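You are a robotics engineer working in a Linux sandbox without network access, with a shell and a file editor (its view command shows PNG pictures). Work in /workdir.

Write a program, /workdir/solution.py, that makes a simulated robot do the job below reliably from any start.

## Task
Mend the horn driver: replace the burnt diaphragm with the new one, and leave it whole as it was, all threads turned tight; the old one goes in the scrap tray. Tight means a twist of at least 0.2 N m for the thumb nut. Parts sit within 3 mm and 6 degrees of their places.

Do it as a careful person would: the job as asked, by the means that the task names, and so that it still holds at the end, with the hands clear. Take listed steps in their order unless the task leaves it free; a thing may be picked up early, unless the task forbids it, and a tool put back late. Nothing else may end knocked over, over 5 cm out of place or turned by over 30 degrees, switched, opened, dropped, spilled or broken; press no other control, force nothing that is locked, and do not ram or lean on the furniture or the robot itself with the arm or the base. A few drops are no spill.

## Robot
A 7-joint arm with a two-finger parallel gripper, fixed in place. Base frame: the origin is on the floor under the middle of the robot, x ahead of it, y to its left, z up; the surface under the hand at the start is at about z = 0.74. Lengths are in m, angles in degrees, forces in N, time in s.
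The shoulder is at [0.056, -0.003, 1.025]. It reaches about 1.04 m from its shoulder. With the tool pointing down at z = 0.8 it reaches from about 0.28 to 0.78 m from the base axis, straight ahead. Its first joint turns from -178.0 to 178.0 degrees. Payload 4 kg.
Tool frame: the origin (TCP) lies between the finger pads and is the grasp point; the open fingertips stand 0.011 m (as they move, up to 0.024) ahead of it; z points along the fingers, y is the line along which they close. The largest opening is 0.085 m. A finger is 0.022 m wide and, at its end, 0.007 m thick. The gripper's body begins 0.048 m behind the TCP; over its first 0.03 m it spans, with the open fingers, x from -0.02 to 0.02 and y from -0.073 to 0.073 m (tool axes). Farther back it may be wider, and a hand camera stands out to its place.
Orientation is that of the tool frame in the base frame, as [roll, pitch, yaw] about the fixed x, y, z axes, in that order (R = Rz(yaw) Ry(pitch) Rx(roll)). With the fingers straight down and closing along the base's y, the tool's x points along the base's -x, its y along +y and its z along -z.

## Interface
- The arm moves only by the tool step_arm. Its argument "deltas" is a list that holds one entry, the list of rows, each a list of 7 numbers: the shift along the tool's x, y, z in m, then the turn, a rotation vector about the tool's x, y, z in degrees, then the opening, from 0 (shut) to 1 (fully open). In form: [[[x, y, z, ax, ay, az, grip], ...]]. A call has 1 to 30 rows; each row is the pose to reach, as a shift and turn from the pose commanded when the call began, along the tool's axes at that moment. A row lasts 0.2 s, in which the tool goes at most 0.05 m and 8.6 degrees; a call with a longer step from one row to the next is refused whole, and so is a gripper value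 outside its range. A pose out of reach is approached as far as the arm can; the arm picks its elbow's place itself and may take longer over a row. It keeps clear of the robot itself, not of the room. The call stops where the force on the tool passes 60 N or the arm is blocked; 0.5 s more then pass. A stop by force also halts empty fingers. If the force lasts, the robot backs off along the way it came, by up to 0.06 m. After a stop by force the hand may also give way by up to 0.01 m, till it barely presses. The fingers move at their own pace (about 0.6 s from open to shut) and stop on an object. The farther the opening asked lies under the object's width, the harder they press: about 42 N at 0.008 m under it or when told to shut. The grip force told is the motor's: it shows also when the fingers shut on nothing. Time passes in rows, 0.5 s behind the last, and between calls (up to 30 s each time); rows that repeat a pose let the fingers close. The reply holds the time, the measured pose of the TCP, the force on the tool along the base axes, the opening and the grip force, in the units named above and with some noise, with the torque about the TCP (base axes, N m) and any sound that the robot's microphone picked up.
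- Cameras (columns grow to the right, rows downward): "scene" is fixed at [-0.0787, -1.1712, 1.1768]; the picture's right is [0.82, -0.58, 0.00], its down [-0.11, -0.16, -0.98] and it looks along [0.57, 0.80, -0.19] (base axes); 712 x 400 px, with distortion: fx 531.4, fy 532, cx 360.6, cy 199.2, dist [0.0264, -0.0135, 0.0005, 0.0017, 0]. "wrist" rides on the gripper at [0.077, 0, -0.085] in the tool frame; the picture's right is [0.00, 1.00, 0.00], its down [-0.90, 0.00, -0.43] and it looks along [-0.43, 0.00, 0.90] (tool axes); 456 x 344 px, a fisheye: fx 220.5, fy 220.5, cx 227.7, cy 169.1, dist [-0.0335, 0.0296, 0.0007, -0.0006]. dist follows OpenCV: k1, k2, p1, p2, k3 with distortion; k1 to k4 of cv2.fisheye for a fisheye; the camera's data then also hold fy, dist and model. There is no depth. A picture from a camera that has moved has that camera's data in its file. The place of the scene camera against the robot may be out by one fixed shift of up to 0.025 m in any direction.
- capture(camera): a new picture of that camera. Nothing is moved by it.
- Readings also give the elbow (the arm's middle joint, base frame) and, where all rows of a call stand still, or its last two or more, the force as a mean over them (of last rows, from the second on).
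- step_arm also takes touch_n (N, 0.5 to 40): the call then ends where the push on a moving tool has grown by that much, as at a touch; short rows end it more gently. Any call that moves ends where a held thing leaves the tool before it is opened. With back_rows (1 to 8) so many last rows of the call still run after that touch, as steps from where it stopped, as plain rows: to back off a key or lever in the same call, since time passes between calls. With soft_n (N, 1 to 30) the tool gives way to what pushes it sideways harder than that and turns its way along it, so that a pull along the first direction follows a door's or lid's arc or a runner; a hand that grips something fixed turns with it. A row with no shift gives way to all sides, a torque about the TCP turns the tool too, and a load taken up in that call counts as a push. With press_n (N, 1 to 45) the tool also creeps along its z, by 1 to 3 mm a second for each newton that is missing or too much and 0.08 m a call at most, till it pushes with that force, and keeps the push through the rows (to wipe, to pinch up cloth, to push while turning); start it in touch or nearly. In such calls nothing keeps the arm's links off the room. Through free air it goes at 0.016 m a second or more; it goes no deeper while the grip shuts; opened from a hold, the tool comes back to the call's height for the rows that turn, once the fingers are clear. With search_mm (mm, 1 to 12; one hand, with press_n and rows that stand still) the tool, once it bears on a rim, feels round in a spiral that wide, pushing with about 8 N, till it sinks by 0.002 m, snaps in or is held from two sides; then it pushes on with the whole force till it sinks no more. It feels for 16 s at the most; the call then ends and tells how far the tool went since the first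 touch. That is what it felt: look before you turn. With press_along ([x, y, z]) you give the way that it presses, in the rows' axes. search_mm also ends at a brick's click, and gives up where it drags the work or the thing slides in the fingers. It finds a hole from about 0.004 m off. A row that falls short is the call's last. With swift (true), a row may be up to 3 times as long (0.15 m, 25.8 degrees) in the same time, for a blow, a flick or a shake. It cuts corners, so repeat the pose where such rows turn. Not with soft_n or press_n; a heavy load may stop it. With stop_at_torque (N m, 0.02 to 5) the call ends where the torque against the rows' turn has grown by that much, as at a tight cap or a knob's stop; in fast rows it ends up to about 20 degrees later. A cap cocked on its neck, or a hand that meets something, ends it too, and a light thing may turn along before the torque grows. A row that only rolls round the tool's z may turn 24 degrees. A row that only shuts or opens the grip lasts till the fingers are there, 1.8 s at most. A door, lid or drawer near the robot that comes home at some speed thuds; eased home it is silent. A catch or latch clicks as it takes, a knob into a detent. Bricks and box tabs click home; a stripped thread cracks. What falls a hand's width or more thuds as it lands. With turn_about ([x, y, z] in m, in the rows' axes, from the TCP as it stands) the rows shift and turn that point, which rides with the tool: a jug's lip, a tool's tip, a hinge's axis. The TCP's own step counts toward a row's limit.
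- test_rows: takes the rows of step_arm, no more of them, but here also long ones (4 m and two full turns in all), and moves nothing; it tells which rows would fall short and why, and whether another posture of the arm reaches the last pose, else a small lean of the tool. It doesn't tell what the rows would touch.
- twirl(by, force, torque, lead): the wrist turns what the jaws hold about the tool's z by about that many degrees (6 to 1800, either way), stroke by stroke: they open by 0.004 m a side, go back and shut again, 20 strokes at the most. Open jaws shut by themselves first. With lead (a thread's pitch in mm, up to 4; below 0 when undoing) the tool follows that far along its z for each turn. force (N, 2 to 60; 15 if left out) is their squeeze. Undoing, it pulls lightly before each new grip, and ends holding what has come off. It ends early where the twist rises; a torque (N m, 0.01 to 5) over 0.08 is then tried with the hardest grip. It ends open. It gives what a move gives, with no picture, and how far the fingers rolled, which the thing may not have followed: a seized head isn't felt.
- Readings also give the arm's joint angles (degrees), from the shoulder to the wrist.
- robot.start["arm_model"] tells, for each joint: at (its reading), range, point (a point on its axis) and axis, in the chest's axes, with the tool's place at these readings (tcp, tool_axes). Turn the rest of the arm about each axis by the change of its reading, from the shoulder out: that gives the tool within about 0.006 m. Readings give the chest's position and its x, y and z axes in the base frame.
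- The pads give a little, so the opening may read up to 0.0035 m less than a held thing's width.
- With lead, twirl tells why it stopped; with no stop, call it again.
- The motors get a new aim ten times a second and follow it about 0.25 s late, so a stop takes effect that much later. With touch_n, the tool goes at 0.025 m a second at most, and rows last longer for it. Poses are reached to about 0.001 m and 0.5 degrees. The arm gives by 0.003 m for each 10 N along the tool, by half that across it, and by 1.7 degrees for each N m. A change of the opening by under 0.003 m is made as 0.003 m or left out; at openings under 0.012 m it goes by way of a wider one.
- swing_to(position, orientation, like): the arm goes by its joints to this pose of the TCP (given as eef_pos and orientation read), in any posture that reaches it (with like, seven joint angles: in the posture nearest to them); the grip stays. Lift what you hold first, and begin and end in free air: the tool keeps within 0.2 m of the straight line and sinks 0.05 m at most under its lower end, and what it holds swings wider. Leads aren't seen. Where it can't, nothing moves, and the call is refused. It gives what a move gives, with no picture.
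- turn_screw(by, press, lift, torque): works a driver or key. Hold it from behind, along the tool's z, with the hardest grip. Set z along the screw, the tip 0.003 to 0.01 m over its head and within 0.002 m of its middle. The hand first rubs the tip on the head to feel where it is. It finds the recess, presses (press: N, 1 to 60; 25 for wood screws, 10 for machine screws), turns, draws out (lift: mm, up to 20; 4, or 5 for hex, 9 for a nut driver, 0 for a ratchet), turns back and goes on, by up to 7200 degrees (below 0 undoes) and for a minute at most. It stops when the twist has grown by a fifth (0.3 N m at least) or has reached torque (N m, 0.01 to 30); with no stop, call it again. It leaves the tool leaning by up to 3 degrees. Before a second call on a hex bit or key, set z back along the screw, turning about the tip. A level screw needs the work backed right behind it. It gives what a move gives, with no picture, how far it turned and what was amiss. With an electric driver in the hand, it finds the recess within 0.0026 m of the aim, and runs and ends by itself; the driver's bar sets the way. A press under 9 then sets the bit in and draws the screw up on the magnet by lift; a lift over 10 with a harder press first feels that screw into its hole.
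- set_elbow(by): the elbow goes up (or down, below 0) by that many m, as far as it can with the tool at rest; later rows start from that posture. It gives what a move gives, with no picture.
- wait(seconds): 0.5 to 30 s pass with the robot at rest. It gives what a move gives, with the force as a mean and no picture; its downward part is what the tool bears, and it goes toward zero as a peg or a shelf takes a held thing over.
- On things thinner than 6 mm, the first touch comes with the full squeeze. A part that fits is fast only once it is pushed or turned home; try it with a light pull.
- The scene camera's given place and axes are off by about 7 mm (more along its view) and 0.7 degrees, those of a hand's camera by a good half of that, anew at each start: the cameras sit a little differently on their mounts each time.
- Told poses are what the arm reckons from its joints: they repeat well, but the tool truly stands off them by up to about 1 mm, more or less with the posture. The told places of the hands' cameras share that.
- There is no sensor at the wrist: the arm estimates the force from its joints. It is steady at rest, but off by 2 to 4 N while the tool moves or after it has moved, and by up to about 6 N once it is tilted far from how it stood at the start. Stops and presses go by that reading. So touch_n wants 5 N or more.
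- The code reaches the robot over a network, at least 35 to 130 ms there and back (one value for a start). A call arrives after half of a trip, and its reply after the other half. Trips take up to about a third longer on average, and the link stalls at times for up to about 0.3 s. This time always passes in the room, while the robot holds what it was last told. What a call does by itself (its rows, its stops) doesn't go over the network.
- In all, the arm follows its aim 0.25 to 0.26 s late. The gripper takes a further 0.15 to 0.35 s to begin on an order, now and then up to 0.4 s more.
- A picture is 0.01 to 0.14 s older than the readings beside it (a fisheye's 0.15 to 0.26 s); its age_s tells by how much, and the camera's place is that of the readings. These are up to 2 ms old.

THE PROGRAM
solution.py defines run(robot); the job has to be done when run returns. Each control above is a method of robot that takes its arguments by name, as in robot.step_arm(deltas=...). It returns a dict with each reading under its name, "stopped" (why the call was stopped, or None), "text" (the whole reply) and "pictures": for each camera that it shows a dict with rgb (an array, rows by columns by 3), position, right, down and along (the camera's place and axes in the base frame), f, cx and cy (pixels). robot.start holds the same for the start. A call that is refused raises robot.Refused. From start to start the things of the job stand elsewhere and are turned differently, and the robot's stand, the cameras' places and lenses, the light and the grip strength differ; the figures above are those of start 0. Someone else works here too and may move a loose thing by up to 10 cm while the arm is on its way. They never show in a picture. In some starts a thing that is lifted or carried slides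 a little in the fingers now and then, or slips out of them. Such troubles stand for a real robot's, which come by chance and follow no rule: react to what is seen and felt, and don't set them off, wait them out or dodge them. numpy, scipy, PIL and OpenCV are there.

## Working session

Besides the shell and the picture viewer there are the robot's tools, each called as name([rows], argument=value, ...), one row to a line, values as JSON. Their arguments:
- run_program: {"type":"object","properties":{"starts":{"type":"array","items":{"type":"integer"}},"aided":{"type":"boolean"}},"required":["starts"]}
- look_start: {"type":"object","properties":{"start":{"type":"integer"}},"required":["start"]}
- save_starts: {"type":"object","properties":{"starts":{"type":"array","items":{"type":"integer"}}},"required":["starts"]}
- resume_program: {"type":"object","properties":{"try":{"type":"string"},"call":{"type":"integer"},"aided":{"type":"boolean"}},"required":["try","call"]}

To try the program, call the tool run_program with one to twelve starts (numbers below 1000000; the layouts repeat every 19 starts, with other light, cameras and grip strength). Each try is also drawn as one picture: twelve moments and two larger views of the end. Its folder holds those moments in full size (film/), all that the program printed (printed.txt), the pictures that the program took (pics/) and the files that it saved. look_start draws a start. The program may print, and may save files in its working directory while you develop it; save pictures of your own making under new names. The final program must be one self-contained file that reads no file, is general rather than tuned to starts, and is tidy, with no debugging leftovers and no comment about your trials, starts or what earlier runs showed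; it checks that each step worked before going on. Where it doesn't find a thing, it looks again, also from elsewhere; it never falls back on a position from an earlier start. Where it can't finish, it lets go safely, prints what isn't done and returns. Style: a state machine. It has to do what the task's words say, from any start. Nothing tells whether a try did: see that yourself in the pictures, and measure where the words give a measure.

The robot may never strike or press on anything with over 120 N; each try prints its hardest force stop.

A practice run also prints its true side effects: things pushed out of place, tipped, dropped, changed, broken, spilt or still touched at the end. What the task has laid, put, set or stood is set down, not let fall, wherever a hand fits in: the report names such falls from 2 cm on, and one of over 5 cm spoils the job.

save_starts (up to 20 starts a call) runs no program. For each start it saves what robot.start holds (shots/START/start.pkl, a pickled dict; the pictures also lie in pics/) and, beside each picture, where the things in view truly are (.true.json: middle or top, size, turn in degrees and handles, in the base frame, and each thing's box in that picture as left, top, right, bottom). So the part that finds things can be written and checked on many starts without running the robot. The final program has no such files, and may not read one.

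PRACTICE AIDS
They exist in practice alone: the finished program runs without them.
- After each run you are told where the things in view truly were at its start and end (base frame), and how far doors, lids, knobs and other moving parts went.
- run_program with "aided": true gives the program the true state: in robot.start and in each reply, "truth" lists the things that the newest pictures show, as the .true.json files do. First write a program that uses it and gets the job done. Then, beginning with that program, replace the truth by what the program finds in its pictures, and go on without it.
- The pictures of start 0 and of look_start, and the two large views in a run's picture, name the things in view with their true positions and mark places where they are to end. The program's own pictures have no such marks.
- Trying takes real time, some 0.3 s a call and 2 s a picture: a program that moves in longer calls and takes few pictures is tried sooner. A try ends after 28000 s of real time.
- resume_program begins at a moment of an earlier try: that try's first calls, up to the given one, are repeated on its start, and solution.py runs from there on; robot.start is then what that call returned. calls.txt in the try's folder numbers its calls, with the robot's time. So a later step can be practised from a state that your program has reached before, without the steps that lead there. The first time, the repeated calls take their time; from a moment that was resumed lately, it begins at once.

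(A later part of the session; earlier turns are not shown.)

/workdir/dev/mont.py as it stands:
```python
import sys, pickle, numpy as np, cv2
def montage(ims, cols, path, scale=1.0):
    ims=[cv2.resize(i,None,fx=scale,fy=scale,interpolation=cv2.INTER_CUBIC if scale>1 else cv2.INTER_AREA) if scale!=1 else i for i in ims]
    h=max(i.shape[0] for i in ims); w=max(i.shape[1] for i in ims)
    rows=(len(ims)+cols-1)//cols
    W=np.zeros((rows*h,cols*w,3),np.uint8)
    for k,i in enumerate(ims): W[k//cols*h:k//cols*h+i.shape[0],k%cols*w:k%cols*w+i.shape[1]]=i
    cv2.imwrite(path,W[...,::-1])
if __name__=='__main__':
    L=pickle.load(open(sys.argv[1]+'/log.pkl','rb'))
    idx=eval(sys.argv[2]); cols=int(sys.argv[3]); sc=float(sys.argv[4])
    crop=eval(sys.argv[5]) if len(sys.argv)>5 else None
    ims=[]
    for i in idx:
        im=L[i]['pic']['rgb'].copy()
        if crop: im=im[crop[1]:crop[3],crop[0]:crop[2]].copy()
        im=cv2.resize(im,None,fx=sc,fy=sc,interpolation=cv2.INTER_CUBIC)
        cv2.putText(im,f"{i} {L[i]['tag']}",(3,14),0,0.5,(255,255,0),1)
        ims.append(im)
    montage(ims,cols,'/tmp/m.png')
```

```bash
cd /workdir; cat src/e_arm.py src/f_bench.py
```

```text
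# ---------------------------------------------------------------- the arm

FULL_OPENING = 85 * MM
YAW_RANGE = 160
FLIP = pose(turn=(180, 0, 0))


class Setback(Exception):
    """A step did not go as planned."""


def tool_pose(place, yaw, lean=(0, 0)):
    """The tool pointing down, its camera toward the yaw, and then leant about the base's x and y."""
    return pose(place, (*lean, 0)) @ pose(turn=UP * yaw) @ FLIP


def backed(tool, distance):
    return tool @ pose(-UP * distance)


class Arm:
    def __init__(self, robot):
        self.robot = robot
        model = robot.start['arm_model']
        base, shoulder, _, elbow, _, wrist, _ = np.array(model['point'])
        self.shoulder = np.array(robot.start['chest position']) + (*base[:2], shoulder[2])
        self.hand_length = np.linalg.norm(wrist - model['tcp'])
        self.span = np.linalg.norm(elbow - shoulder) + np.linalg.norm(wrist - elbow) - 4 * MM
        self.grip = FULL_OPENING
        self.read(robot.start)
        self.mount = inverse(self.tool) @ camera_pose(robot.start['pictures']['wrist'])
        self.correction = np.eye(4)

    def read(self, reply, aim=None, trust=0.5):
        """Takes in a reply, and draws the commanded pose toward the measured one by the trust."""
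        self.tool = pose(reply['eef_pos'], Rotation.from_euler('xyz', reply['orientation'], degrees=True)
                         .as_rotvec(degrees=True))
        self.opening, self.force = reply['opening'], np.array(reply['wrist_force'])
        self.stopped = reply.get('stopped') or ''
        miss = np.eye(4) if aim is None else inverse(aim) @ self.tool
        if aim is None or self.stopped or (trust and np.linalg.norm(miss[:3, 3]) > 2.5 * MM):
            self.aim = self.tool
        else:
            self.aim = aim @ pose(trust * miss[:3, 3], trust * turn_of(miss))

    def azimuth(self, place):
        return bearing(place - self.shoulder)

    def values(self, tool):
        """A tool pose as place, yaw and lean, with the yaw as the wrist has to turn to it."""
        lean = turn_between(UP, -tool[:3, 2])
        azimuth = self.azimuth(tool[:3, 3])
        yaw = bearing(pose(turn=-lean)[:3, :3] @ tool[:3, 0])
        return np.array([*tool[:3, 3], azimuth + wrap(yaw - azimuth), *lean[:2]])

    @property
    def yaw(self):
        return self.values(self.aim)[3]

    def stretch(self, tool):
        return np.linalg.norm(tool[:3, 3] - self.hand_length * tool[:3, 2] - self.shoulder)

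    def reaches(self, tool):
        return (0.34 < self.stretch(tool) < self.span
                and abs(self.values(tool)[3] - self.azimuth(tool[:3, 3])) <= YAW_RANGE)

    def within_reach(self, tool):
        """The pose leant outward by as little as it takes to reach it."""
        axis = heading(self.azimuth(tool[:3, 3]) - 90)
        for angle in np.arange(0, 45, 0.5):
            leant = nudged(tool, turn=axis * angle)
            if self.stretch(leant) < self.span:
                break
        return leant

    def is_at(self, tool, slack=2.5 * MM):
        miss = inverse(tool) @ self.tool
        return np.linalg.norm(miss[:3, 3]) < slack and np.linalg.norm(turn_of(miss)) < 2.5

    def send(self, rows, trust=0.5, **options):
        rows = [[*map(float, row), float(self.grip / FULL_OPENING)] for row in rows]
        aim = self.aim @ pose(rows[-1][:3], rows[-1][3:6])
        self.read(self.robot.step_arm(deltas=[rows], **options), aim, trust)

    def between(self, start, end, step):
        """The poses after the start and up to the end, in rows of at most this step."""
        first, last = self.values(start), self.values(end)
        turn = abs(last[3] - first[3]) + np.linalg.norm(last[4:] - first[4:])
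        count = int(np.ceil(max(np.linalg.norm(last[:3] - first[:3]) / step, turn / 8.2, 1)))
        return [tool_pose(way[:3], way[3], way[4:]) for way in np.linspace(first, last, count + 1)[1:]]

    def move(self, *ways, step=0.03, **options):
        """Moves through the poses. Returns why it stopped early, or ''."""
        poses = [row for pair in zip((self.aim, *ways), ways) for row in self.between(*pair, step)]
        for first in range(0, len(poses), 20):
            steps = [inverse(self.aim) @ row for row in poses[first:first + 20]]
            self.send([[*row[:3, 3], *turn_of(row)] for row in steps], **options)
            if self.stopped:
                break
        return self.stopped

    def feel(self, goal, step=1.5 * MM, force=5):
        """Moves gently toward the goal, and tells whether it met something."""
        return 'force' in self.move(goal, step=step, touch_n=force, trust=0)

        self.grip = min(opening, FULL_OPENING)
        self.send([[0] * 6], trust=0)

    def stroke(self, opening, angle, advance=0.0):
        """Sets the grip, then rolls about the tool's axis while moving along it."""
        self.grip = opening
        self.send([[0, 0, advance * share, 0, 0, angle * share]
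                   for share in np.linspace(0, 1, int(np.ceil(abs(angle) / 23)) + 1)], trust=0)

    def swing(self, tool):
        self.read(self.robot.swing_to(
            position=tool[:3, 3].tolist(), like=[0, 0, 0, 95, 0, 60, 0],
            orientation=Rotation.from_matrix(tool[:3, :3]).as_euler('xyz', degrees=True).tolist()))

    def look(self):
        return View(self.robot.capture(camera='wrist')['pictures']['wrist'], self.mount, self.correction, self.opening)


# ---------------------------------------------------------------- what stands where

class Place(Enum):
    SEAT = 'in its seat'
    BENCH = 'on the bench'
    TRAY = 'in the scrap tray'
    HAND = 'in the hand'
    ASTRAY = 'lying astray'
    LOST = 'not found'


@dataclass(eq=False)
class Part:
    kind: Kind
    seat: np.ndarray
    place: Place
    pose: np.ndarray

    @property
    def middle(self):
        return placed(self.pose, self.kind.middle)


class Bench:
    """All that is known of the bench and the things on it."""

    def __init__(self, driver, grey):
        self.driver, self.grey = driver, grey
        self.mat = self.tray = self.room = None
        self.nuts = [Part(NUT, seat_of(NUT, stud), Place.SEAT, driver @ seat_of(NUT, stud)) for stud in STUDS]
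        self.stack = {kind: Part(kind, seat_of(kind), Place.SEAT, driver @ seat_of(kind))
                      for kind in (COVER, FELT, RING, GASKET, BURNT, NEW)}
        self.stack[NEW].place = Place.LOST
        self.parts = [*self.nuts, *self.stack.values()]

    @property
    def level(self):
        """The height of the mat's top."""
        return self.driver[2, 3] - MAGNET_HEIGHT

    def move_driver(self, driver):
        for part in self.parts:
            if part.place is Place.SEAT:
                part.pose = driver @ inverse(self.driver) @ part.pose
        self.driver = driver

    def driver_bodies(self, driver, without=None):
        """The magnet and the parts in their seats, were the driver at this pose."""
        return [(MAGNET, driver)] + [(part.kind.shape, driver @ part.seat) for part in self.parts
                                     if part.place is Place.SEAT and part is not without]

    def lying(self, without=None):
        return [part for part in self.parts if part is not without and part.place not in (Place.HAND, Place.LOST)]

    def bodies(self, without=None, near=None):
        """Everything that stands on the bench, or as much of it as is near a place."""
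        bodies = [(MAGNET, self.driver)] + [(part.kind.shape, part.pose) for part in self.lying(without)]
        bodies += [] if self.tray is None else [(TRAY, self.tray)]
        return [body for body in bodies if near is None or apart(body[1][:3, 3], near) < 0.2]

    def columns(self, without=None):
        """Upright cylinders (middle, radius, top) that enclose everything."""
        columns = [(self.driver[:3, 3], 0.076, self.driver[2, 3] + 0.055)]
        columns += [] if self.tray is None else [(self.tray[:3, 3], 0.088, self.level + 0.025)]
        for part in self.lying(without):
            skin = placed(part.pose, part.kind.skin)
            columns.append((part.middle, np.hypot(*(skin - part.middle)[:, :2].T).max(), skin[:, 2].max()))
        return columns

    def beyond_mat(self, places):
        """How far each place lies outside the mat (below 0: on it)."""
        return (np.abs(placed(inverse(self.mat), places)[..., :2]) - MAT_HALF).max(-1)

    def floor(self, place):
        return self.level - MAT_HEIGHT * (self.beyond_mat(place) > 0)

    def in_tray(self, place):
        return (np.abs(placed(inverse(self.tray), place)) < (0.055, 0.05, 0.04)).all()

    def clearance(self, points, margins=0.0, without=None):
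        """The least room that the points have beyond their margins."""
        low = points[:, 2] < self.level + 0.16
        points, margins = points[low], np.broadcast_to(margins, low.shape)[low]
        gaps = points[:, 2] - self.level + MAT_HEIGHT
        for shape, frame in [(MAT, self.mat), *self.bodies(without)]:
            near = (np.hypot(*(points - frame[:3, 3])[:, :2].T) < 0.11) | (shape is MAT)
            if near.any():
                gaps[near] = np.minimum(gaps[near], shape.distance(placed(inverse(frame), points[near])))
        return (gaps - margins).min(initial=0.1)

    def hand_clearance(self, tool, openings, without=None):
        points, margins = hand_skin(*openings)
        return self.clearance(placed(tool, points), margins, without)

    def overhang(self, tool):
        """How far the hand sticks out behind or beside the mat, where other things stand."""
        points = placed(tool, hand_skin(FULL_OPENING)[0][::5])
        along, back = placed(inverse(self.mat), points)[:, :2].T
        back = back * np.sign(self.mat[0, 1]) - 0.5 * (points[:, 2] - self.level)
        return max((back - MAT_HALF[1]).max(), (np.abs(along) - MAT_HALF[0] - 0.08).max(), 0)

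    def place_of(self, part):
        """What a part's pose makes of it."""
        miss = inverse(self.driver @ part.seat) @ part.pose
        if (part.kind is not NUT and np.linalg.norm(miss[:3, 3]) < 2.6 * MM and tilt_of(miss) < 5
                and (part.kind is not COVER or abs(wrap(bearing(miss[:, 0]), 120)) < 4)):
            return Place.SEAT
        if tilt_of(part.pose) < 4 and abs(part.pose[2, 3] - self.floor(part.middle)) < 3 * MM:
            skin = placed(part.pose, part.kind.skin)
            if min(shape.distance(placed(inverse(frame), skin)).min() for shape, frame in self.bodies(part)) > 5 * MM:
                return Place.ASTRAY if self.in_tray(part.middle) else Place.BENCH
        return Place.ASTRAY

    def spots(self, part, start):
        """Free, flat places for a part, each with a cost, those nearest to the start first."""
        radius = part.kind.radius * MM
        places = CHART[::6, ::6].reshape(-1, 3)
        beyond = self.beyond_mat(places)
        free = (self.room[::6, ::6].ravel() > radius + 0.015) & (np.abs(beyond) > radius + 0.018)
        free &= (beyond < 0) | (places[:, 0] < self.mat[0, 3])
        way = (places - start)[:, :2]
        costs = np.linalg.norm(way, axis=1) + 0.04 * (beyond > 0)
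        for middle, size, top in self.columns(part):
            tall = top > self.level + 0.05
            free &= np.hypot(*(places - middle)[:, :2].T) > size + radius + (0.045 if tall else 0.03)
            if apart(middle, start) > size + 0.03:
                along = np.clip(way @ (middle - start)[:2] / ((way ** 2).sum(1) + 1e-9), 0, 1)
                costs += 0.08 * (np.linalg.norm(along[:, None] * way - (middle - start)[:2], axis=1) < size + radius)
        return [(costs[index], places[index] + UP * self.floor(places[index]))
                for index in np.argsort(costs) if free[index]]


# ---------------------------------------------------------------- choosing holds

SQUEEZE, SPARE = 9 * MM, 14 * MM
MOST_LEAN = 62
SIDE_TILT = 85


@dataclass(eq=False)
class Grasp:
    """A way to hold a part: its pose in the tool frame, its width there, the opening from which
    the fingers shut, and the tilt at which it can be set down (0 is upright)."""
    hold: np.ndarray
    width: float
    opening: float
    rest: float
    cost: float

    @property
    def openings(self):
        return self.opening, self.width

    @property
    def straight(self):
        return tilt_of(self.hold) > 172 and self.hold[2, 3] > fingertip(self.width)


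def pitch_of(hold):
    """The angle about the fingers' closing line from the tool's back to the part's axis."""
    return np.degrees(np.arctan2(hold[0, 2], -hold[2, 2]))


def resting(kind, hold, rest):
    """The tool's pose when the held part rests at this tilt on a floor, over the origin."""
    tool = FLIP @ pose(turn=(0, pitch_of(hold) - rest, 0))
    if rest == 0:
        tool = pose(turn=turn_between((tool @ hold)[:3, 2], UP)) @ tool
    middle = placed(tool @ hold, kind.middle)
    return nudged(tool, (-middle[0], -middle[1], -placed(tool @ hold, kind.skin)[:, 2].min()))


def can_rest(kind, hold, rest, openings):
    tool = resting(kind, hold, rest)
    points, margins = hand_skin(*openings)
    return 180 - tilt_of(tool) <= MOST_LEAN and (placed(tool, points)[:, 2] > margins).all()


def usual_grasp(kind):
    width = kind.bands[0][0] * MM
    return Grasp(inverse(pose(UP * (kind.tips * MM + fingertip(width))) @ FLIP), width, width + SPARE, 0, 0)


@lru_cache(None)
def other_grasps(kind):
    """Holds from all round the closing line, for a part that lies on its side, head or askew."""
    grasps = []
    for (size, bottom, top), pitch, depth, offset, spare in itertools.product(
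            kind.bands, range(-180, 180, 6), (12, 7, 4, 1, -2), (0, -5, 5), (SPARE, SPARE / 2)):
        width = size * MM
        hold = inverse(pose(UP * (bottom + top) / 2 * MM, (0, pitch, 0)) @ FLIP
                       @ pose((offset * MM, 0, depth * MM - fingertip(width))))
        line = placed(hold, np.outer(np.arange(bottom + 0.25, top, 0.5) * MM, UP))
        touch = 0.5 * ((np.abs(line[:, 0]) < 10 * MM) & (line[:, 2] < fingertip(width) - MM)).sum()
        fingers = hand_skin(width + 4 * MM)[0]
        if touch < 4 or kind.shape.distance(placed(inverse(hold), fingers[fingers[:, 2] > -0.05])).min() < MM:
            continue
        rest = next((rest for rest in (0, SIDE_TILT, -SIDE_TILT) if can_rest(kind, hold, rest, (width + spare, width))), None)
        cost = 40 + 3 * (10 - min(touch, 10)) + 25 * (spare < SPARE) + abs(offset) + max(4 - depth, 0)
        if rest is not None:
            cost += (180 - tilt_of(resting(kind, hold, rest))) ** 2 / 80
        grasps.append(Grasp(hold, width, width + spare, rest, cost))
    return grasps


def pose_cost(arm, bench, tool):
    """How awkward a pose is to get to, about in degrees of turning."""
    stretch = arm.stretch(tool)
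    return (0.1 * abs(arm.values(tool)[3] - arm.yaw) + 1500 * bench.overhang(tool)
            + 1000 * max(stretch - arm.span + 0.012, 0) + 400 * max(0.46 - stretch, 0))


def plan_grasp(arm, bench, part, plain, suits=lambda grasp: True):
    """The best clear grasp of a part and the tool's pose for it, or None. With plain, only the
    usual hold is thought of."""
    kind, tilt = part.kind, tilt_of(part.pose)
    first = bearing(part.pose[2, :2]) if tilt > 5 else bearing(inverse(part.pose)[:3, :3] @ heading(arm.yaw))
    options = []
    for spin in first + np.arange(0, 360, 10 if plain else 15):
        frame = part.pose @ pose(turn=UP * spin)
        slope = np.degrees(np.arcsin(abs(frame[2, 1])))
        for grasp in [usual_grasp(kind)] if plain else other_grasps(kind):
            lean = np.degrees(np.arccos(np.clip(-frame[2, :3] @ grasp.hold[2, :3], -1, 1)))
            if lean <= MOST_LEAN and slope < 45:
                gain = 0 if grasp.rest == 0 else 200 if grasp.rest is not None and tilt > 120 else 400
                options.append((grasp.cost + gain + lean ** 2 / 80 + slope, spin, grasp))
    best = np.inf, None
    for cost, spin, grasp in sorted(options, key=lambda option: option[0]):
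        if cost >= best[0]:
            break
        tool = part.pose @ pose(turn=UP * spin) @ inverse(grasp.hold)
        if not (arm.reaches(tool) and arm.reaches(backed(tool, 0.02))):
            continue
        if any(bench.hand_clearance(backed(tool, back), grasp.openings[:1 if back else 2], part) < 0
               for back in (0, 0.015, 0.035)):
            continue
        rest = grasp.rest
        if rest is None:
            rest = wrap(pitch_of(grasp.hold) - pitch_of(FLIP @ pose(turn=turn_between(inverse(tool)[:3, 2], -UP))
                                                        @ FLIP @ FLIP))
        found = Grasp(inverse(tool) @ part.pose, grasp.width, grasp.opening, rest, cost)
        room = bench.hand_clearance(nudged(tool, UP * 0.008), grasp.openings[:1], part)
        cost += pose_cost(arm, bench, tool) + 3000 * max(0.007 - room, 0) + 100 * (not suits(found))
        if cost < best[0]:
            best = cost, (found, tool)
    return best[1]


def plan_set_down(arm, bench, part, grasp):
    """Where on the bench, and at what yaw, to set the held part down: a frame for resting()."""
    rest = resting(part.kind, grasp.hold, grasp.rest)
    best = np.inf, None
    for cost, spot in bench.spots(part, arm.aim[:3, 3])[:500]:
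        if 1000 * cost >= best[0]:
            break
        for yaw in arm.yaw + np.arange(0, 360, 20):
            frame = pose(spot, UP * yaw)
            tool = frame @ rest
            if arm.reaches(tool) and arm.stretch(nudged(tool, UP * 0.07)) < arm.span:
                radial = abs(np.cos(np.radians(yaw - arm.azimuth(spot))))
                total = 1000 * cost + 3 * pose_cost(arm, bench, tool) + 150 * radial * (grasp.rest != 0)
                if total < best[0] and bench.hand_clearance(nudged(tool, UP * 0.012), grasp.openings[:1], part) > 0.008:
                    best = total, frame
    if best[1] is None:
        raise Setback(f'there is no free place for the {part.kind.name}')
    return best[1]


def plan_scrap(arm, bench, grasp):
    """Where in the tray to lay the held diaphragm: a frame for resting(), leant if reach needs it."""
    rest = resting(BURNT, grasp.hold, grasp.rest)
    best = np.inf, None
    for x, y, yaw in itertools.product(range(-24, 25, 6), range(-18, 19, 6), range(0, 360, 30)):
        spot = placed(bench.tray, (x * MM, y * MM, TRAY_FLOOR))
        frame = pose(spot, UP * (bearing(bench.tray[:, 0]) + yaw))
        tool = frame @ rest
        raised = nudged(tool, UP * 0.025)
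        lean = turn_of(arm.within_reach(raised) @ inverse(raised))
        frame = nudged(frame, UP * BURNT.radius * MM * np.sin(np.radians(np.linalg.norm(lean))), lean)
        tool = frame @ rest
        cost = np.hypot(x, y) + 4 * np.linalg.norm(lean) + 0.1 * abs(arm.values(tool)[3] - arm.yaw)
        if cost < best[0] and arm.reaches(tool):
            cost += 1500 * bench.overhang(tool)
            points, margins = hand_skin(grasp.opening)
            if cost < best[0] and (TRAY.distance(placed(inverse(bench.tray) @ tool, points)) > margins + 3 * MM).all():
                best = cost, frame
    return best[1]


def route(arm, bench, goal, load):
    """Poses that take the hand and its load (points in the tool frame) over all that is in the way."""
    points = np.vstack([hand_skin(round(arm.grip, 3))[0][::2], load])
    ways = [arm.aim, *arm.between(arm.aim, goal, 0.025)]
    columns = bench.columns() + [(bench.driver[:3, 3], np.inf, bench.level + 0.008)]
    heights = []
    for way in ways:
        world = placed(way, points)
        heights.append(way[2, 3] + max(0, *((top + 0.011 - world[np.hypot(*(world - middle)[:, :2].T) < size + 0.012, 2])
                                            .max(initial=0) for middle, size, top in columns)))
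    heights = np.minimum(np.maximum.accumulate(heights), np.maximum.accumulate(heights[::-1])[::-1])
    heights = np.max([heights, [*heights[1:], 0], [0, *heights[:-1]]], 0)
    return [arm.within_reach(nudged(way, UP * (height - way[2, 3]))) for way, height in zip(ways, heights)] + [goal]
```

```bash
cd /workdir; cat dev/aided.py; cat dev/lab.py dev/pick.py
```

```text
import pickle, time
import numpy as np
from scipy.spatial.transform import Rotation as Rot
_f = open('out.txt', 'w'); T0 = time.time()
def log(*a): print(*a, file=_f, flush=True)
def tip(w): return 0.011 + 0.94 * (np.sqrt(57.15**2 - (w * 500 - 4.9)**2) - 43.0) / 1000
def azimuth(p): return np.degrees(np.arctan2(p[1], p[0] - 0.06))
def wrap(a): return (a + 180) % 360 - 180
def frame(yaw, lean=(0, 0)):
    return Rot.from_rotvec([lean[0], lean[1], 0], degrees=True) * Rot.from_euler('xz', [180, yaw], degrees=True)
def reach_lean(p, limit=0.724):
    az = np.radians(azimuth(p)); out = np.array([np.cos(az), np.sin(az)])
    for t in np.arange(0, 45, 0.5):
        r = np.hypot(p[0] - 0.06, p[1]) - 0.3095 * np.sin(np.radians(t)); h = p[2] + 0.3095 * np.cos(np.radians(t)) - 1.025
        if np.hypot(r, h) <= limit: break
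    return np.array([out[1], -out[0]]) * t
class Abort(Exception): pass
class Arm:
    def __init__(s, robot):
        s.robot = robot; s.pics = []; s.truth = {}; s.width = 0.085; s.calls = 0
        s.take(robot.start, 1.0)
    def take(s, r, gain):
        s.r = r; s.p = np.array(r['eef_pos']); s.R = Rot.from_euler('xyz', r['orientation'], degrees=True)
        if gain >= 1: s.cp, s.cR = s.p.copy(), s.R
        else:
            s.cp = s.cp + gain * (s.p - s.cp); s.cR = Rot.from_rotvec(gain * (s.R * s.cR.inv()).as_rotvec()) * s.cR
        extra = [k for k in r if k not in ('stopped', 'text', 'time_s', 'eef_pos', 'orientation', 'wrist_force', 'torque', 'opening', 'gripper_force', 'joint angles', 'elbow', "joints allow a turn about the tool's z of", 'chest position', 'chest axes', 'truth', 'pictures', 'arm_model', 'mean force')]
        if extra or (r['stopped'] and 'as much as was asked' not in r['stopped']): log('    >>', r['time_s'], {k: r[k] for k in extra}, r['stopped'])
        return r
    def state(s, R=None, p=None):
        R = s.cR if R is None else R; p = s.cp if p is None else p
        z = R.apply([0, 0, -1.0]); ax = np.cross([0, 0, 1], z); n = np.linalg.norm(ax)
        lean = ax[:2] / max(n, 1e-9) * np.degrees(np.arctan2(n, z[2]))
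        x = (Rot.from_rotvec([*lean, 0], degrees=True).inv() * R).apply([1, 0, 0])
        ref = azimuth(p) + s.r['joint angles'][6]
        return np.array([*p, ref + wrap(np.degrees(np.arctan2(x[1], x[0])) - ref), *lean])
    def rows(s, poses, gain=0.5, **kw):
        while poses:
            part, poses = poses[:30], poses[30:]
            rows = [[*map(float, s.cR.inv().apply(p - s.cp)), *map(float, (s.cR.inv() * R).as_rotvec(degrees=True)), s.width / 0.085] for p, R in part]
            for k in range(1, len(rows)):
                w = np.array(rows[k][3:6]); n = np.linalg.norm(w)
                if n > 90 and np.dot(w, rows[k - 1][3:6]) < 0: rows[k][3:6] = map(float, w * (n - 360) / n)
            r = s.robot.step_arm(deltas=[rows], **kw); s.calls += 1
            s.cp, s.cR = part[-1]
            s.take(r, 1.0 if r['stopped'] or np.linalg.norm(np.array(r['eef_pos']) - s.cp) > 0.0025 else gain)
            if r['stopped']: break
        return s.r
    def go(s, *ways, step=0.04, gain=0.5, **kw):
        a = s.state(); poses = []
        for w in ways:
            b = np.array([*w, 0, 0][:6], float)
            ang = (frame(a[3], a[4:]).inv() * frame(a[3], b[4:])).magnitude() * 57.3 + abs(b[3] - a[3])
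            n = int(max(1, np.ceil(np.linalg.norm(b[:3] - a[:3]) / step), np.ceil(ang / 8.4)))
            for k in range(1, n + 1):
                q = a + (b - a) * k / n; poses.append((q[:3], frame(q[3], q[4:])))
            a = b
        return s.rows(poses, gain, **kw)
    def raw(s, rows, **kw):
        r = s.robot.step_arm(deltas=[[[*map(float, x)] for x in rows]], **kw); s.calls += 1
        s.cp = s.cp + s.cR.apply(rows[-1][:3]); s.cR = s.cR * Rot.from_rotvec(rows[-1][3:6], degrees=True)
        return s.take(r, 1.0 if r['stopped'] and 'as much as' not in r['stopped'] else 0.0)
    def grip(s, w):
        s.width = w; return s.raw([[0, 0, 0, 0, 0, 0, w / 0.085]])
    def stroke(s, w, by, dz):
        s.width = w; n = int(np.ceil(abs(by) / 23)); g = w / 0.085
        return s.raw([[0, 0, 0, 0, 0, 0, g]] + [[0, 0, dz * k / n, 0, 0, by * k / n, g] for k in range(1, n + 1)])
    def show(s, tag):
        r = s.r; log(tag, 'call', s.calls, 'real', round(time.time() - T0), 't', r['time_s'], r['eef_pos'], r['orientation'], 'F', r['wrist_force'], 'Tz', r['torque'][2], 'open', r['opening'], r['gripper_force'], 'j', r['joint angles'], 'STOP' if r['stopped'] else '')
    def snap(s, tag, cam='wrist'):
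        r = s.robot.capture(camera=cam); s.calls += 1
        s.things = r['truth']
        s.pics.append(dict(tag=tag, cam=cam, pic=r['pictures'][cam], p=s.p.copy(), R=s.R.as_matrix(), truth=r['truth'], opening=s.r['opening'], t=s.r['time_s']))
        for n in {t['name'] for t in r['truth']}: s.truth[n] = [t for t in r['truth'] if t['name'] == n]
    def thing(s, name, near):
        return min([t for t in s.truth[name] if 'centre' in t], key=lambda t: np.linalg.norm(np.array(t['centre'][:len(near)]) - near))

PARTS = {  # width, height, tips above foot, seat, opening, squeeze
    'thumb nut': (0.025, 0.028, 0.009, 0.851, 0.045, 0.009), 'back cover': (0.054, 0.024, 0.008, 0.839, 0.072, 0.009),
    'felt damper': (0.044, 0.0195, 0.009, 0.8305, 0.062, 0.008), 'clamp ring': (0.0575, 0.017, 0.003, 0.821, 0.074, 0.009),
    'cork gasket': (0.0575, 0.008, 0.002, 0.813, 0.074, 0.009), 'burnt diaphragm': (0.0575, 0.025, 0.002, 0.804, 0.074, 0.009),
    'new diaphragm': (0.0575, 0.025, 0.002, 0.804, 0.074, 0.009)}

def run(robot):
    a = Arm(robot)
    try: job(robot, a)
    except Abort as e: log('ABORT', e)
    finally: pickle.dump(a.pics, open('log.pkl', 'wb'))

def job(robot, a):
    a.take(robot.swing_to(position=[0.50, 0.03, 1.12], orientation=frame(0, (0, -30)).as_euler('xyz', degrees=True).tolist(), like=[0, 0, 0, 95, 0, 60, 0]), 1.0); a.calls += 1
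    a.snap('survey')
    nuts = [np.array(t['centre'][:2]) for t in a.truth['thumb nut']]
    mag = a.truth['driver magnet'][0]; c = (np.mean(nuts, 0) * 3 + mag['centre'][:2]) / 4
    th = mag['yaw'] + 90
    studs = [c + 0.06 * np.array([np.cos(np.radians(th + 120 * k)), np.sin(np.radians(th + 120 * k))]) for k in range(3)]
    az = azimuth(c); Y = min([az + wrap(th + 180 + 120 * k - az) for k in range(3)], key=lambda y: abs(y - az))
    mat = a.truth['grey bench mat'][0]; mc = np.array(mat['centre'][:2]); mR = Rot.from_euler('z', mat['yaw'], degrees=True).as_matrix()[:2, :2]
    nd = np.array(a.truth['new diaphragm'][0]['centre'][:2]); tray = np.array(a.truth['scrap tray'][0].get('top', a.truth['scrap tray'][0].get('centre'))[:2])
    obst = [(c, 0.12), (nd, 0.06), (tray, 0.10)]
    def spot(r):
        best = None
        for u in np.arange(-0.44 + r, 0.44 - r, 0.01):
            for v in np.arange(-0.16 + r, 0.16 - r, 0.01):
                q = mc + mR @ [u, v]
                if np.hypot(q[0] - 0.06, q[1]) > 0.69 or any(np.linalg.norm(q - o) < ro + r for o, ro in obst): continue
                if best is None or np.linalg.norm(q - c) < np.linalg.norm(best - c): best = q
        if best is None: raise Abort('no spot')
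        obst.append((best, r - 0.015)); return best
    spots = {n: spot(r) for n, r in [('back cover', 0.085), ('felt damper', 0.05), ('clamp ring', 0.055), ('cork gasket', 0.055), (0, 0.045), (1, 0.045), (2, 0.045)]}
    log('c', c, th, 'Y', Y, {k: np.round(v, 3).tolist() for k, v in spots.items()})
    Z = 0.915
    def hi(q, yaw, z=Z): return [*q, z, yaw, *reach_lean([*q, z], 0.731)]
    def travel(q, yaw, z, lean=(0, 0), **kw):
        s = a.state()
        return a.go(hi(s[:2], s[3]), hi(q, yaw), [*q, z, yaw, *lean], **kw)
    def in_hand(name):
        t = a.thing(name, a.p); d = a.R.inv().apply(np.array(t['centre']) - a.p)
        log('   hand', name, np.round(d * 1000, 1), 'tilt', t['tilt'], 'yaw', t['yaw'], 'open', a.r['opening'], a.r['gripper_force']); return t
    def holding(name):
        w, sq = PARTS[name][0], PARTS[name][5]
        return a.r['opening'] > w - sq + 0.003 if name != 'felt damper' else a.r['gripper_force'] > 1.0
    def lost(name):
        log('LOST', name); a.show('lost'); a.snap('lost ' + name); a.snap('lost', 'scene'); s = a.state(); a.width = 0.085
        a.go(hi(s[:2], azimuth(s), 1.0)); a.snap('lost high ' + name)
        ts = a.truth[name]; log('   now', ts)
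        t = max(ts, key=lambda t: (t['tilt'] > 3, -np.linalg.norm(np.array(t['centre'][:2]) - s[:2]))); q = np.array(t['centre'][:2])
        for dy in (-60, 60):
            a.go(hi(q, azimuth(q) + dy, 0.93), hi(q, azimuth(q) + dy, 0.93 if np.linalg.norm(q - c) < 0.2 else 0.84)); a.snap('lost close ' + name); a.go(hi(q, azimuth(q) + dy, 0.93))
        if t['tilt'] > 20 or t['foot_top_z'][0] > 0.75: raise Abort('dropped badly')
        return q
    def origin(name, t):
        q = np.array(t['centre'][:2])
        if name == 'back cover': q = q - 0.0153 * np.array([np.cos(np.radians(t['yaw'] + 90)), np.sin(np.radians(t['yaw'] + 90))])
        return q
    def pick(name, q, zfoot=None, yaw=None):
        w, h, dt, seat, wo, sq = PARTS[name]; a.width = wo; lean = np.zeros(2); free = zfoot is None
        if yaw is None:
            d = q - c; yaw = azimuth(q) + wrap(np.degrees(np.arctan2(d[1], d[0])) - azimuth(q))
            yaw = float(np.clip(yaw, azimuth(q) - 120, azimuth(q) + 120))
        for k in range(3):
            travel(q, yaw, 0.83 if free else 0.90); a.snap('over ' + name)
            if not free: break
            t = a.thing(name, q); q2 = origin(name, t); zfoot = t['foot_top_z'][0]; moved = np.linalg.norm(q2 - q); q = q2
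            if moved < 0.01: break
            log('MOVED', name, round(moved, 3), t)
        o = np.array([*q, zfoot])
        if free and t['tilt'] > 3:
            e = mR @ [1, 0]; lean = e * np.sign(e[1]) * -t['tilt']; yaw = mat['yaw'] + 90
            o = np.array(t['centre']) - frame(0, lean).apply([0, 0, -h / 2]); travel(q, yaw, 0.83, lean); a.snap('over ' + name)
        p = o + frame(0, lean).apply([0, 0, -dt - tip(w)])
        a.go([*(p + frame(0, lean).apply([0, 0, -0.015])), yaw, *lean], [*p, yaw, *lean], step=0.02); a.snap('at ' + name); in_hand(name)
        a.grip(w - sq); a.show('shut ' + name); a.snap('shut ' + name); in_hand(name)
        return a.R.inv().apply(o - a.p)[2], yaw
    def carry(name, q, yaw, z, lean=(0, 0)):
        s = a.state()
        r = a.go([*s[:2], min(s[2] + 0.02, Z), *s[3:]], step=0.01)
        if not r['stopped']: r = travel(q, yaw, z, lean)
        if r['stopped'] or not holding(name): return False
        a.snap('carried ' + name); in_hand(name); return True
    def lower(name, z, depth=0.006):
        s = a.state(); a.go([*s[:2], z - depth, *s[3:]], step=0.0015, touch_n=5, gain=0); log('   touch', name, round(a.p[2] - z, 4), bool(a.r['stopped'])); return a.p[2] - z
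    def leave(name, z):
        a.grip(PARTS[name][4]); s = a.state(); a.go([*s[:2], z, *s[3:]], step=0.02); a.snap('left ' + name); log('   left', a.thing(name, s[:2]))
    def park(name, key, h, yaw, floor=0.748, lean=(0, 0)):
        while True:
            q = spots[key]
            if name != 'back cover' and key != 'tray':
                d = q - c; yaw = float(np.clip(azimuth(q) + wrap(np.degrees(np.arctan2(d[1], d[0])) - azimuth(q)), azimuth(q) - 120, azimuth(q) + 120))
            if carry(name, q, yaw, floor + h + 0.012, lean): break
            h, yaw = pick(name, lost(name))
        lower(name, floor + h); leave(name, floor + 0.08)
    def fit(name, q0, q, yaw, rise, yaw0=None):
        while True:
            h, _ = pick(name, q0, yaw=yaw0); seat = PARTS[name][3]
            if carry(name, q, yaw, seat + h + rise): break
            q0 = lost(name)
        t = a.thing(name, a.p); e = origin(name, t) - a.p[:2]
        if np.linalg.norm(e) > 0.0012: log('   correct', e); a.go([*(q - e), a.cp[2], yaw])
        if lower(name, seat + h) > 0.0025:
            a.take(robot.step_arm(deltas=[[[0, 0, 0, 0, 0, 0, a.width / 0.085]] * 3], press_n=8, search_mm=3), 1.0); a.calls += 1; log('   search', round(a.p[2] - seat - h, 4))
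        a.snap('seated ' + name); in_hand(name)
    a.go(hi(c, Y, 0.96)); a.snap('cal')
    for dy in (90, 0, -90): a.go(hi(c, Y + dy, 0.925)); a.snap('cal')
    for k, q in enumerate(studs):
        a.width = 0.045; y = azimuth(q) - 160
        travel(q, y, 0.90); a.snap('over nut'); a.go([*q, 0.878, y], step=0.015); a.show('at nut')
        for i in range(7):
            a.stroke(0.016, -320, -320 / 360e3); a.show('undo')
            if i < 6: a.stroke(0.034, 320, 0)
        s = a.state(); h = a.p[2] - 0.851; a.snap('free nut'); in_hand('thumb nut')
        a.go([*s[:2], s[2] + 0.004, s[3]], step=0.002, touch_n=6); a.show('pull')
        if a.r['stopped']: raise Abort('nut still on')
        park('thumb nut', k, h, s[3])
    for name in ('back cover', 'felt damper', 'clamp ring', 'cork gasket', 'burnt diaphragm'):
        h, yaw = pick(name, c, PARTS[name][3], Y)
        if name == 'burnt diaphragm':
            a.snap('tray', 'scene'); t = a.truth['scrap tray'][0]; tray = np.array(t.get('top', t.get('centre'))[:2])
            q = tray + [-0.008, 0.02]; spots['tray'] = q; lean = reach_lean([*q, 0.80], 0.728); log('tray lean', lean)
            park(name, 'tray', h, -90, 0.752, lean)
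        else: park(name, name, h, yaw)
    a.width = 0.074; travel(c, Y, 0.90); a.snap('bare')
    for name, rise in [('new diaphragm', 0.014), ('cork gasket', 0.020), ('clamp ring', 0.014), ('felt damper', 0.014), ('back cover', 0.025)]:
        fit(name, nd if name == 'new diaphragm' else spots[name], c, Y, rise, Y if name == 'back cover' else None)
        leave(name, 0.90)
    for k, q in enumerate(studs):
        y = azimuth(q) + 160
        fit('thumb nut', spots[k], q, y, 0.013)
        a.raw([[0, 0, 0.001, 0, 0, 0, a.width / 0.085]])
        for i in range(7):
            a.stroke(0.016, 320, 320 / 360e3 if i < 6 else 0.0005); a.show('do')
            if i in (0, 6): a.snap('turned nut'); in_hand('thumb nut')
            a.stroke(0.034, -320 if i < 6 else -160, 0)
        a.take(robot.twirl(by=400, force=20, torque=0.3, lead=1.0), 1.0); a.calls += 1; a.show('twirl'); a.width = 0.045
        s = a.state(); a.go([*s[:2], 0.903, s[3]], step=0.02); a.snap('tight nut'); log('   tight', a.thing('thumb nut', q))
    a.go(hi(c, Y, 0.925)); a.snap('end'); a.go(hi(c, Y, 1.0)); a.snap('end', 'scene'); a.show('end')
import sys,pickle,time,os; sys.path.insert(0,'/workdir/dev')
from pick import *
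for _f in sorted(os.listdir('/workdir/src')):
    if _f[0] in 'abcdefgh' and _f.endswith('.py'): exec(compile(open('/workdir/src/'+_f).read(),_f,'exec'))
np.set_printoptions(precision=2,suppress=True,linewidth=170)
MOUNT=None
def mount_of(L):
    ms=[]
    for e in L:
        if e['cam']=='wrist':
            T=np.eye(4);T[:3,:3]=e['R'];T[:3,3]=e['p']; ms.append(inverse(T)@camera_pose(e['pic']))
    M=pose(np.median([m[:3,3] for m in ms],0)); M[:3,:3]=Rotation.from_matrix([m[:3,:3] for m in ms]).mean().as_matrix(); return M
def mkview(e,M,corr=np.eye(4)):
    v=View(e['pic'],M,corr,e['opening']); v.e=e; return v
def overlay(v,bodies,others=(),sc=4,half=50,c=None):
    _,_,px,n=visible_edges(v,bodies,others)
    if c is None: c=(px.min(0)+px.max(0))/2 if len(px) else np.array([228,172])
    o=np.clip(np.round(c).astype(int)-half,0,np.array([456,344])-2*half)
    im=cv2.resize(v.rgb[o[1]:o[1]+2*half,o[0]:o[0]+2*half],None,fx=sc,fy=sc,interpolation=cv2.INTER_CUBIC).copy()
    for u in (px-o+.5)*sc-.5: 
        x,y=np.round(u).astype(int)
        if 0<=x<im.shape[1]-1 and 0<=y<im.shape[0]-1: im[y:y+2,x:x+2]=(255,0,255)
    return im
def things(e,name): return [t for t in e['truth'] if t['name']==name and 'centre' in t]
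def true_driver(e):
    m=things(e,'driver magnet')[0]; return pose([*m['centre'][:2],0.804],UP*(m['yaw']+90))
import sys,pickle,cv2,numpy as np
sys.path.insert(0,'/workdir/dev')
from mont import montage
def load(run): return pickle.load(open(f'/workdir/runs/{run}/log.pkl','rb'))
def sheet(items,cols,sc=1.0,crop=None,path='/tmp/m.png'):
    ims=[]
    for im,tag in items:
        if crop: im=im[crop[1]:crop[3],crop[0]:crop[2]]
        im=cv2.resize(im,None,fx=sc,fy=sc,interpolation=cv2.INTER_CUBIC if sc>1 else cv2.INTER_AREA).copy()
        cv2.putText(im,tag,(3,12),0,0.42,(255,255,0),1); ims.append(im)
    montage(ims,cols,path)
```

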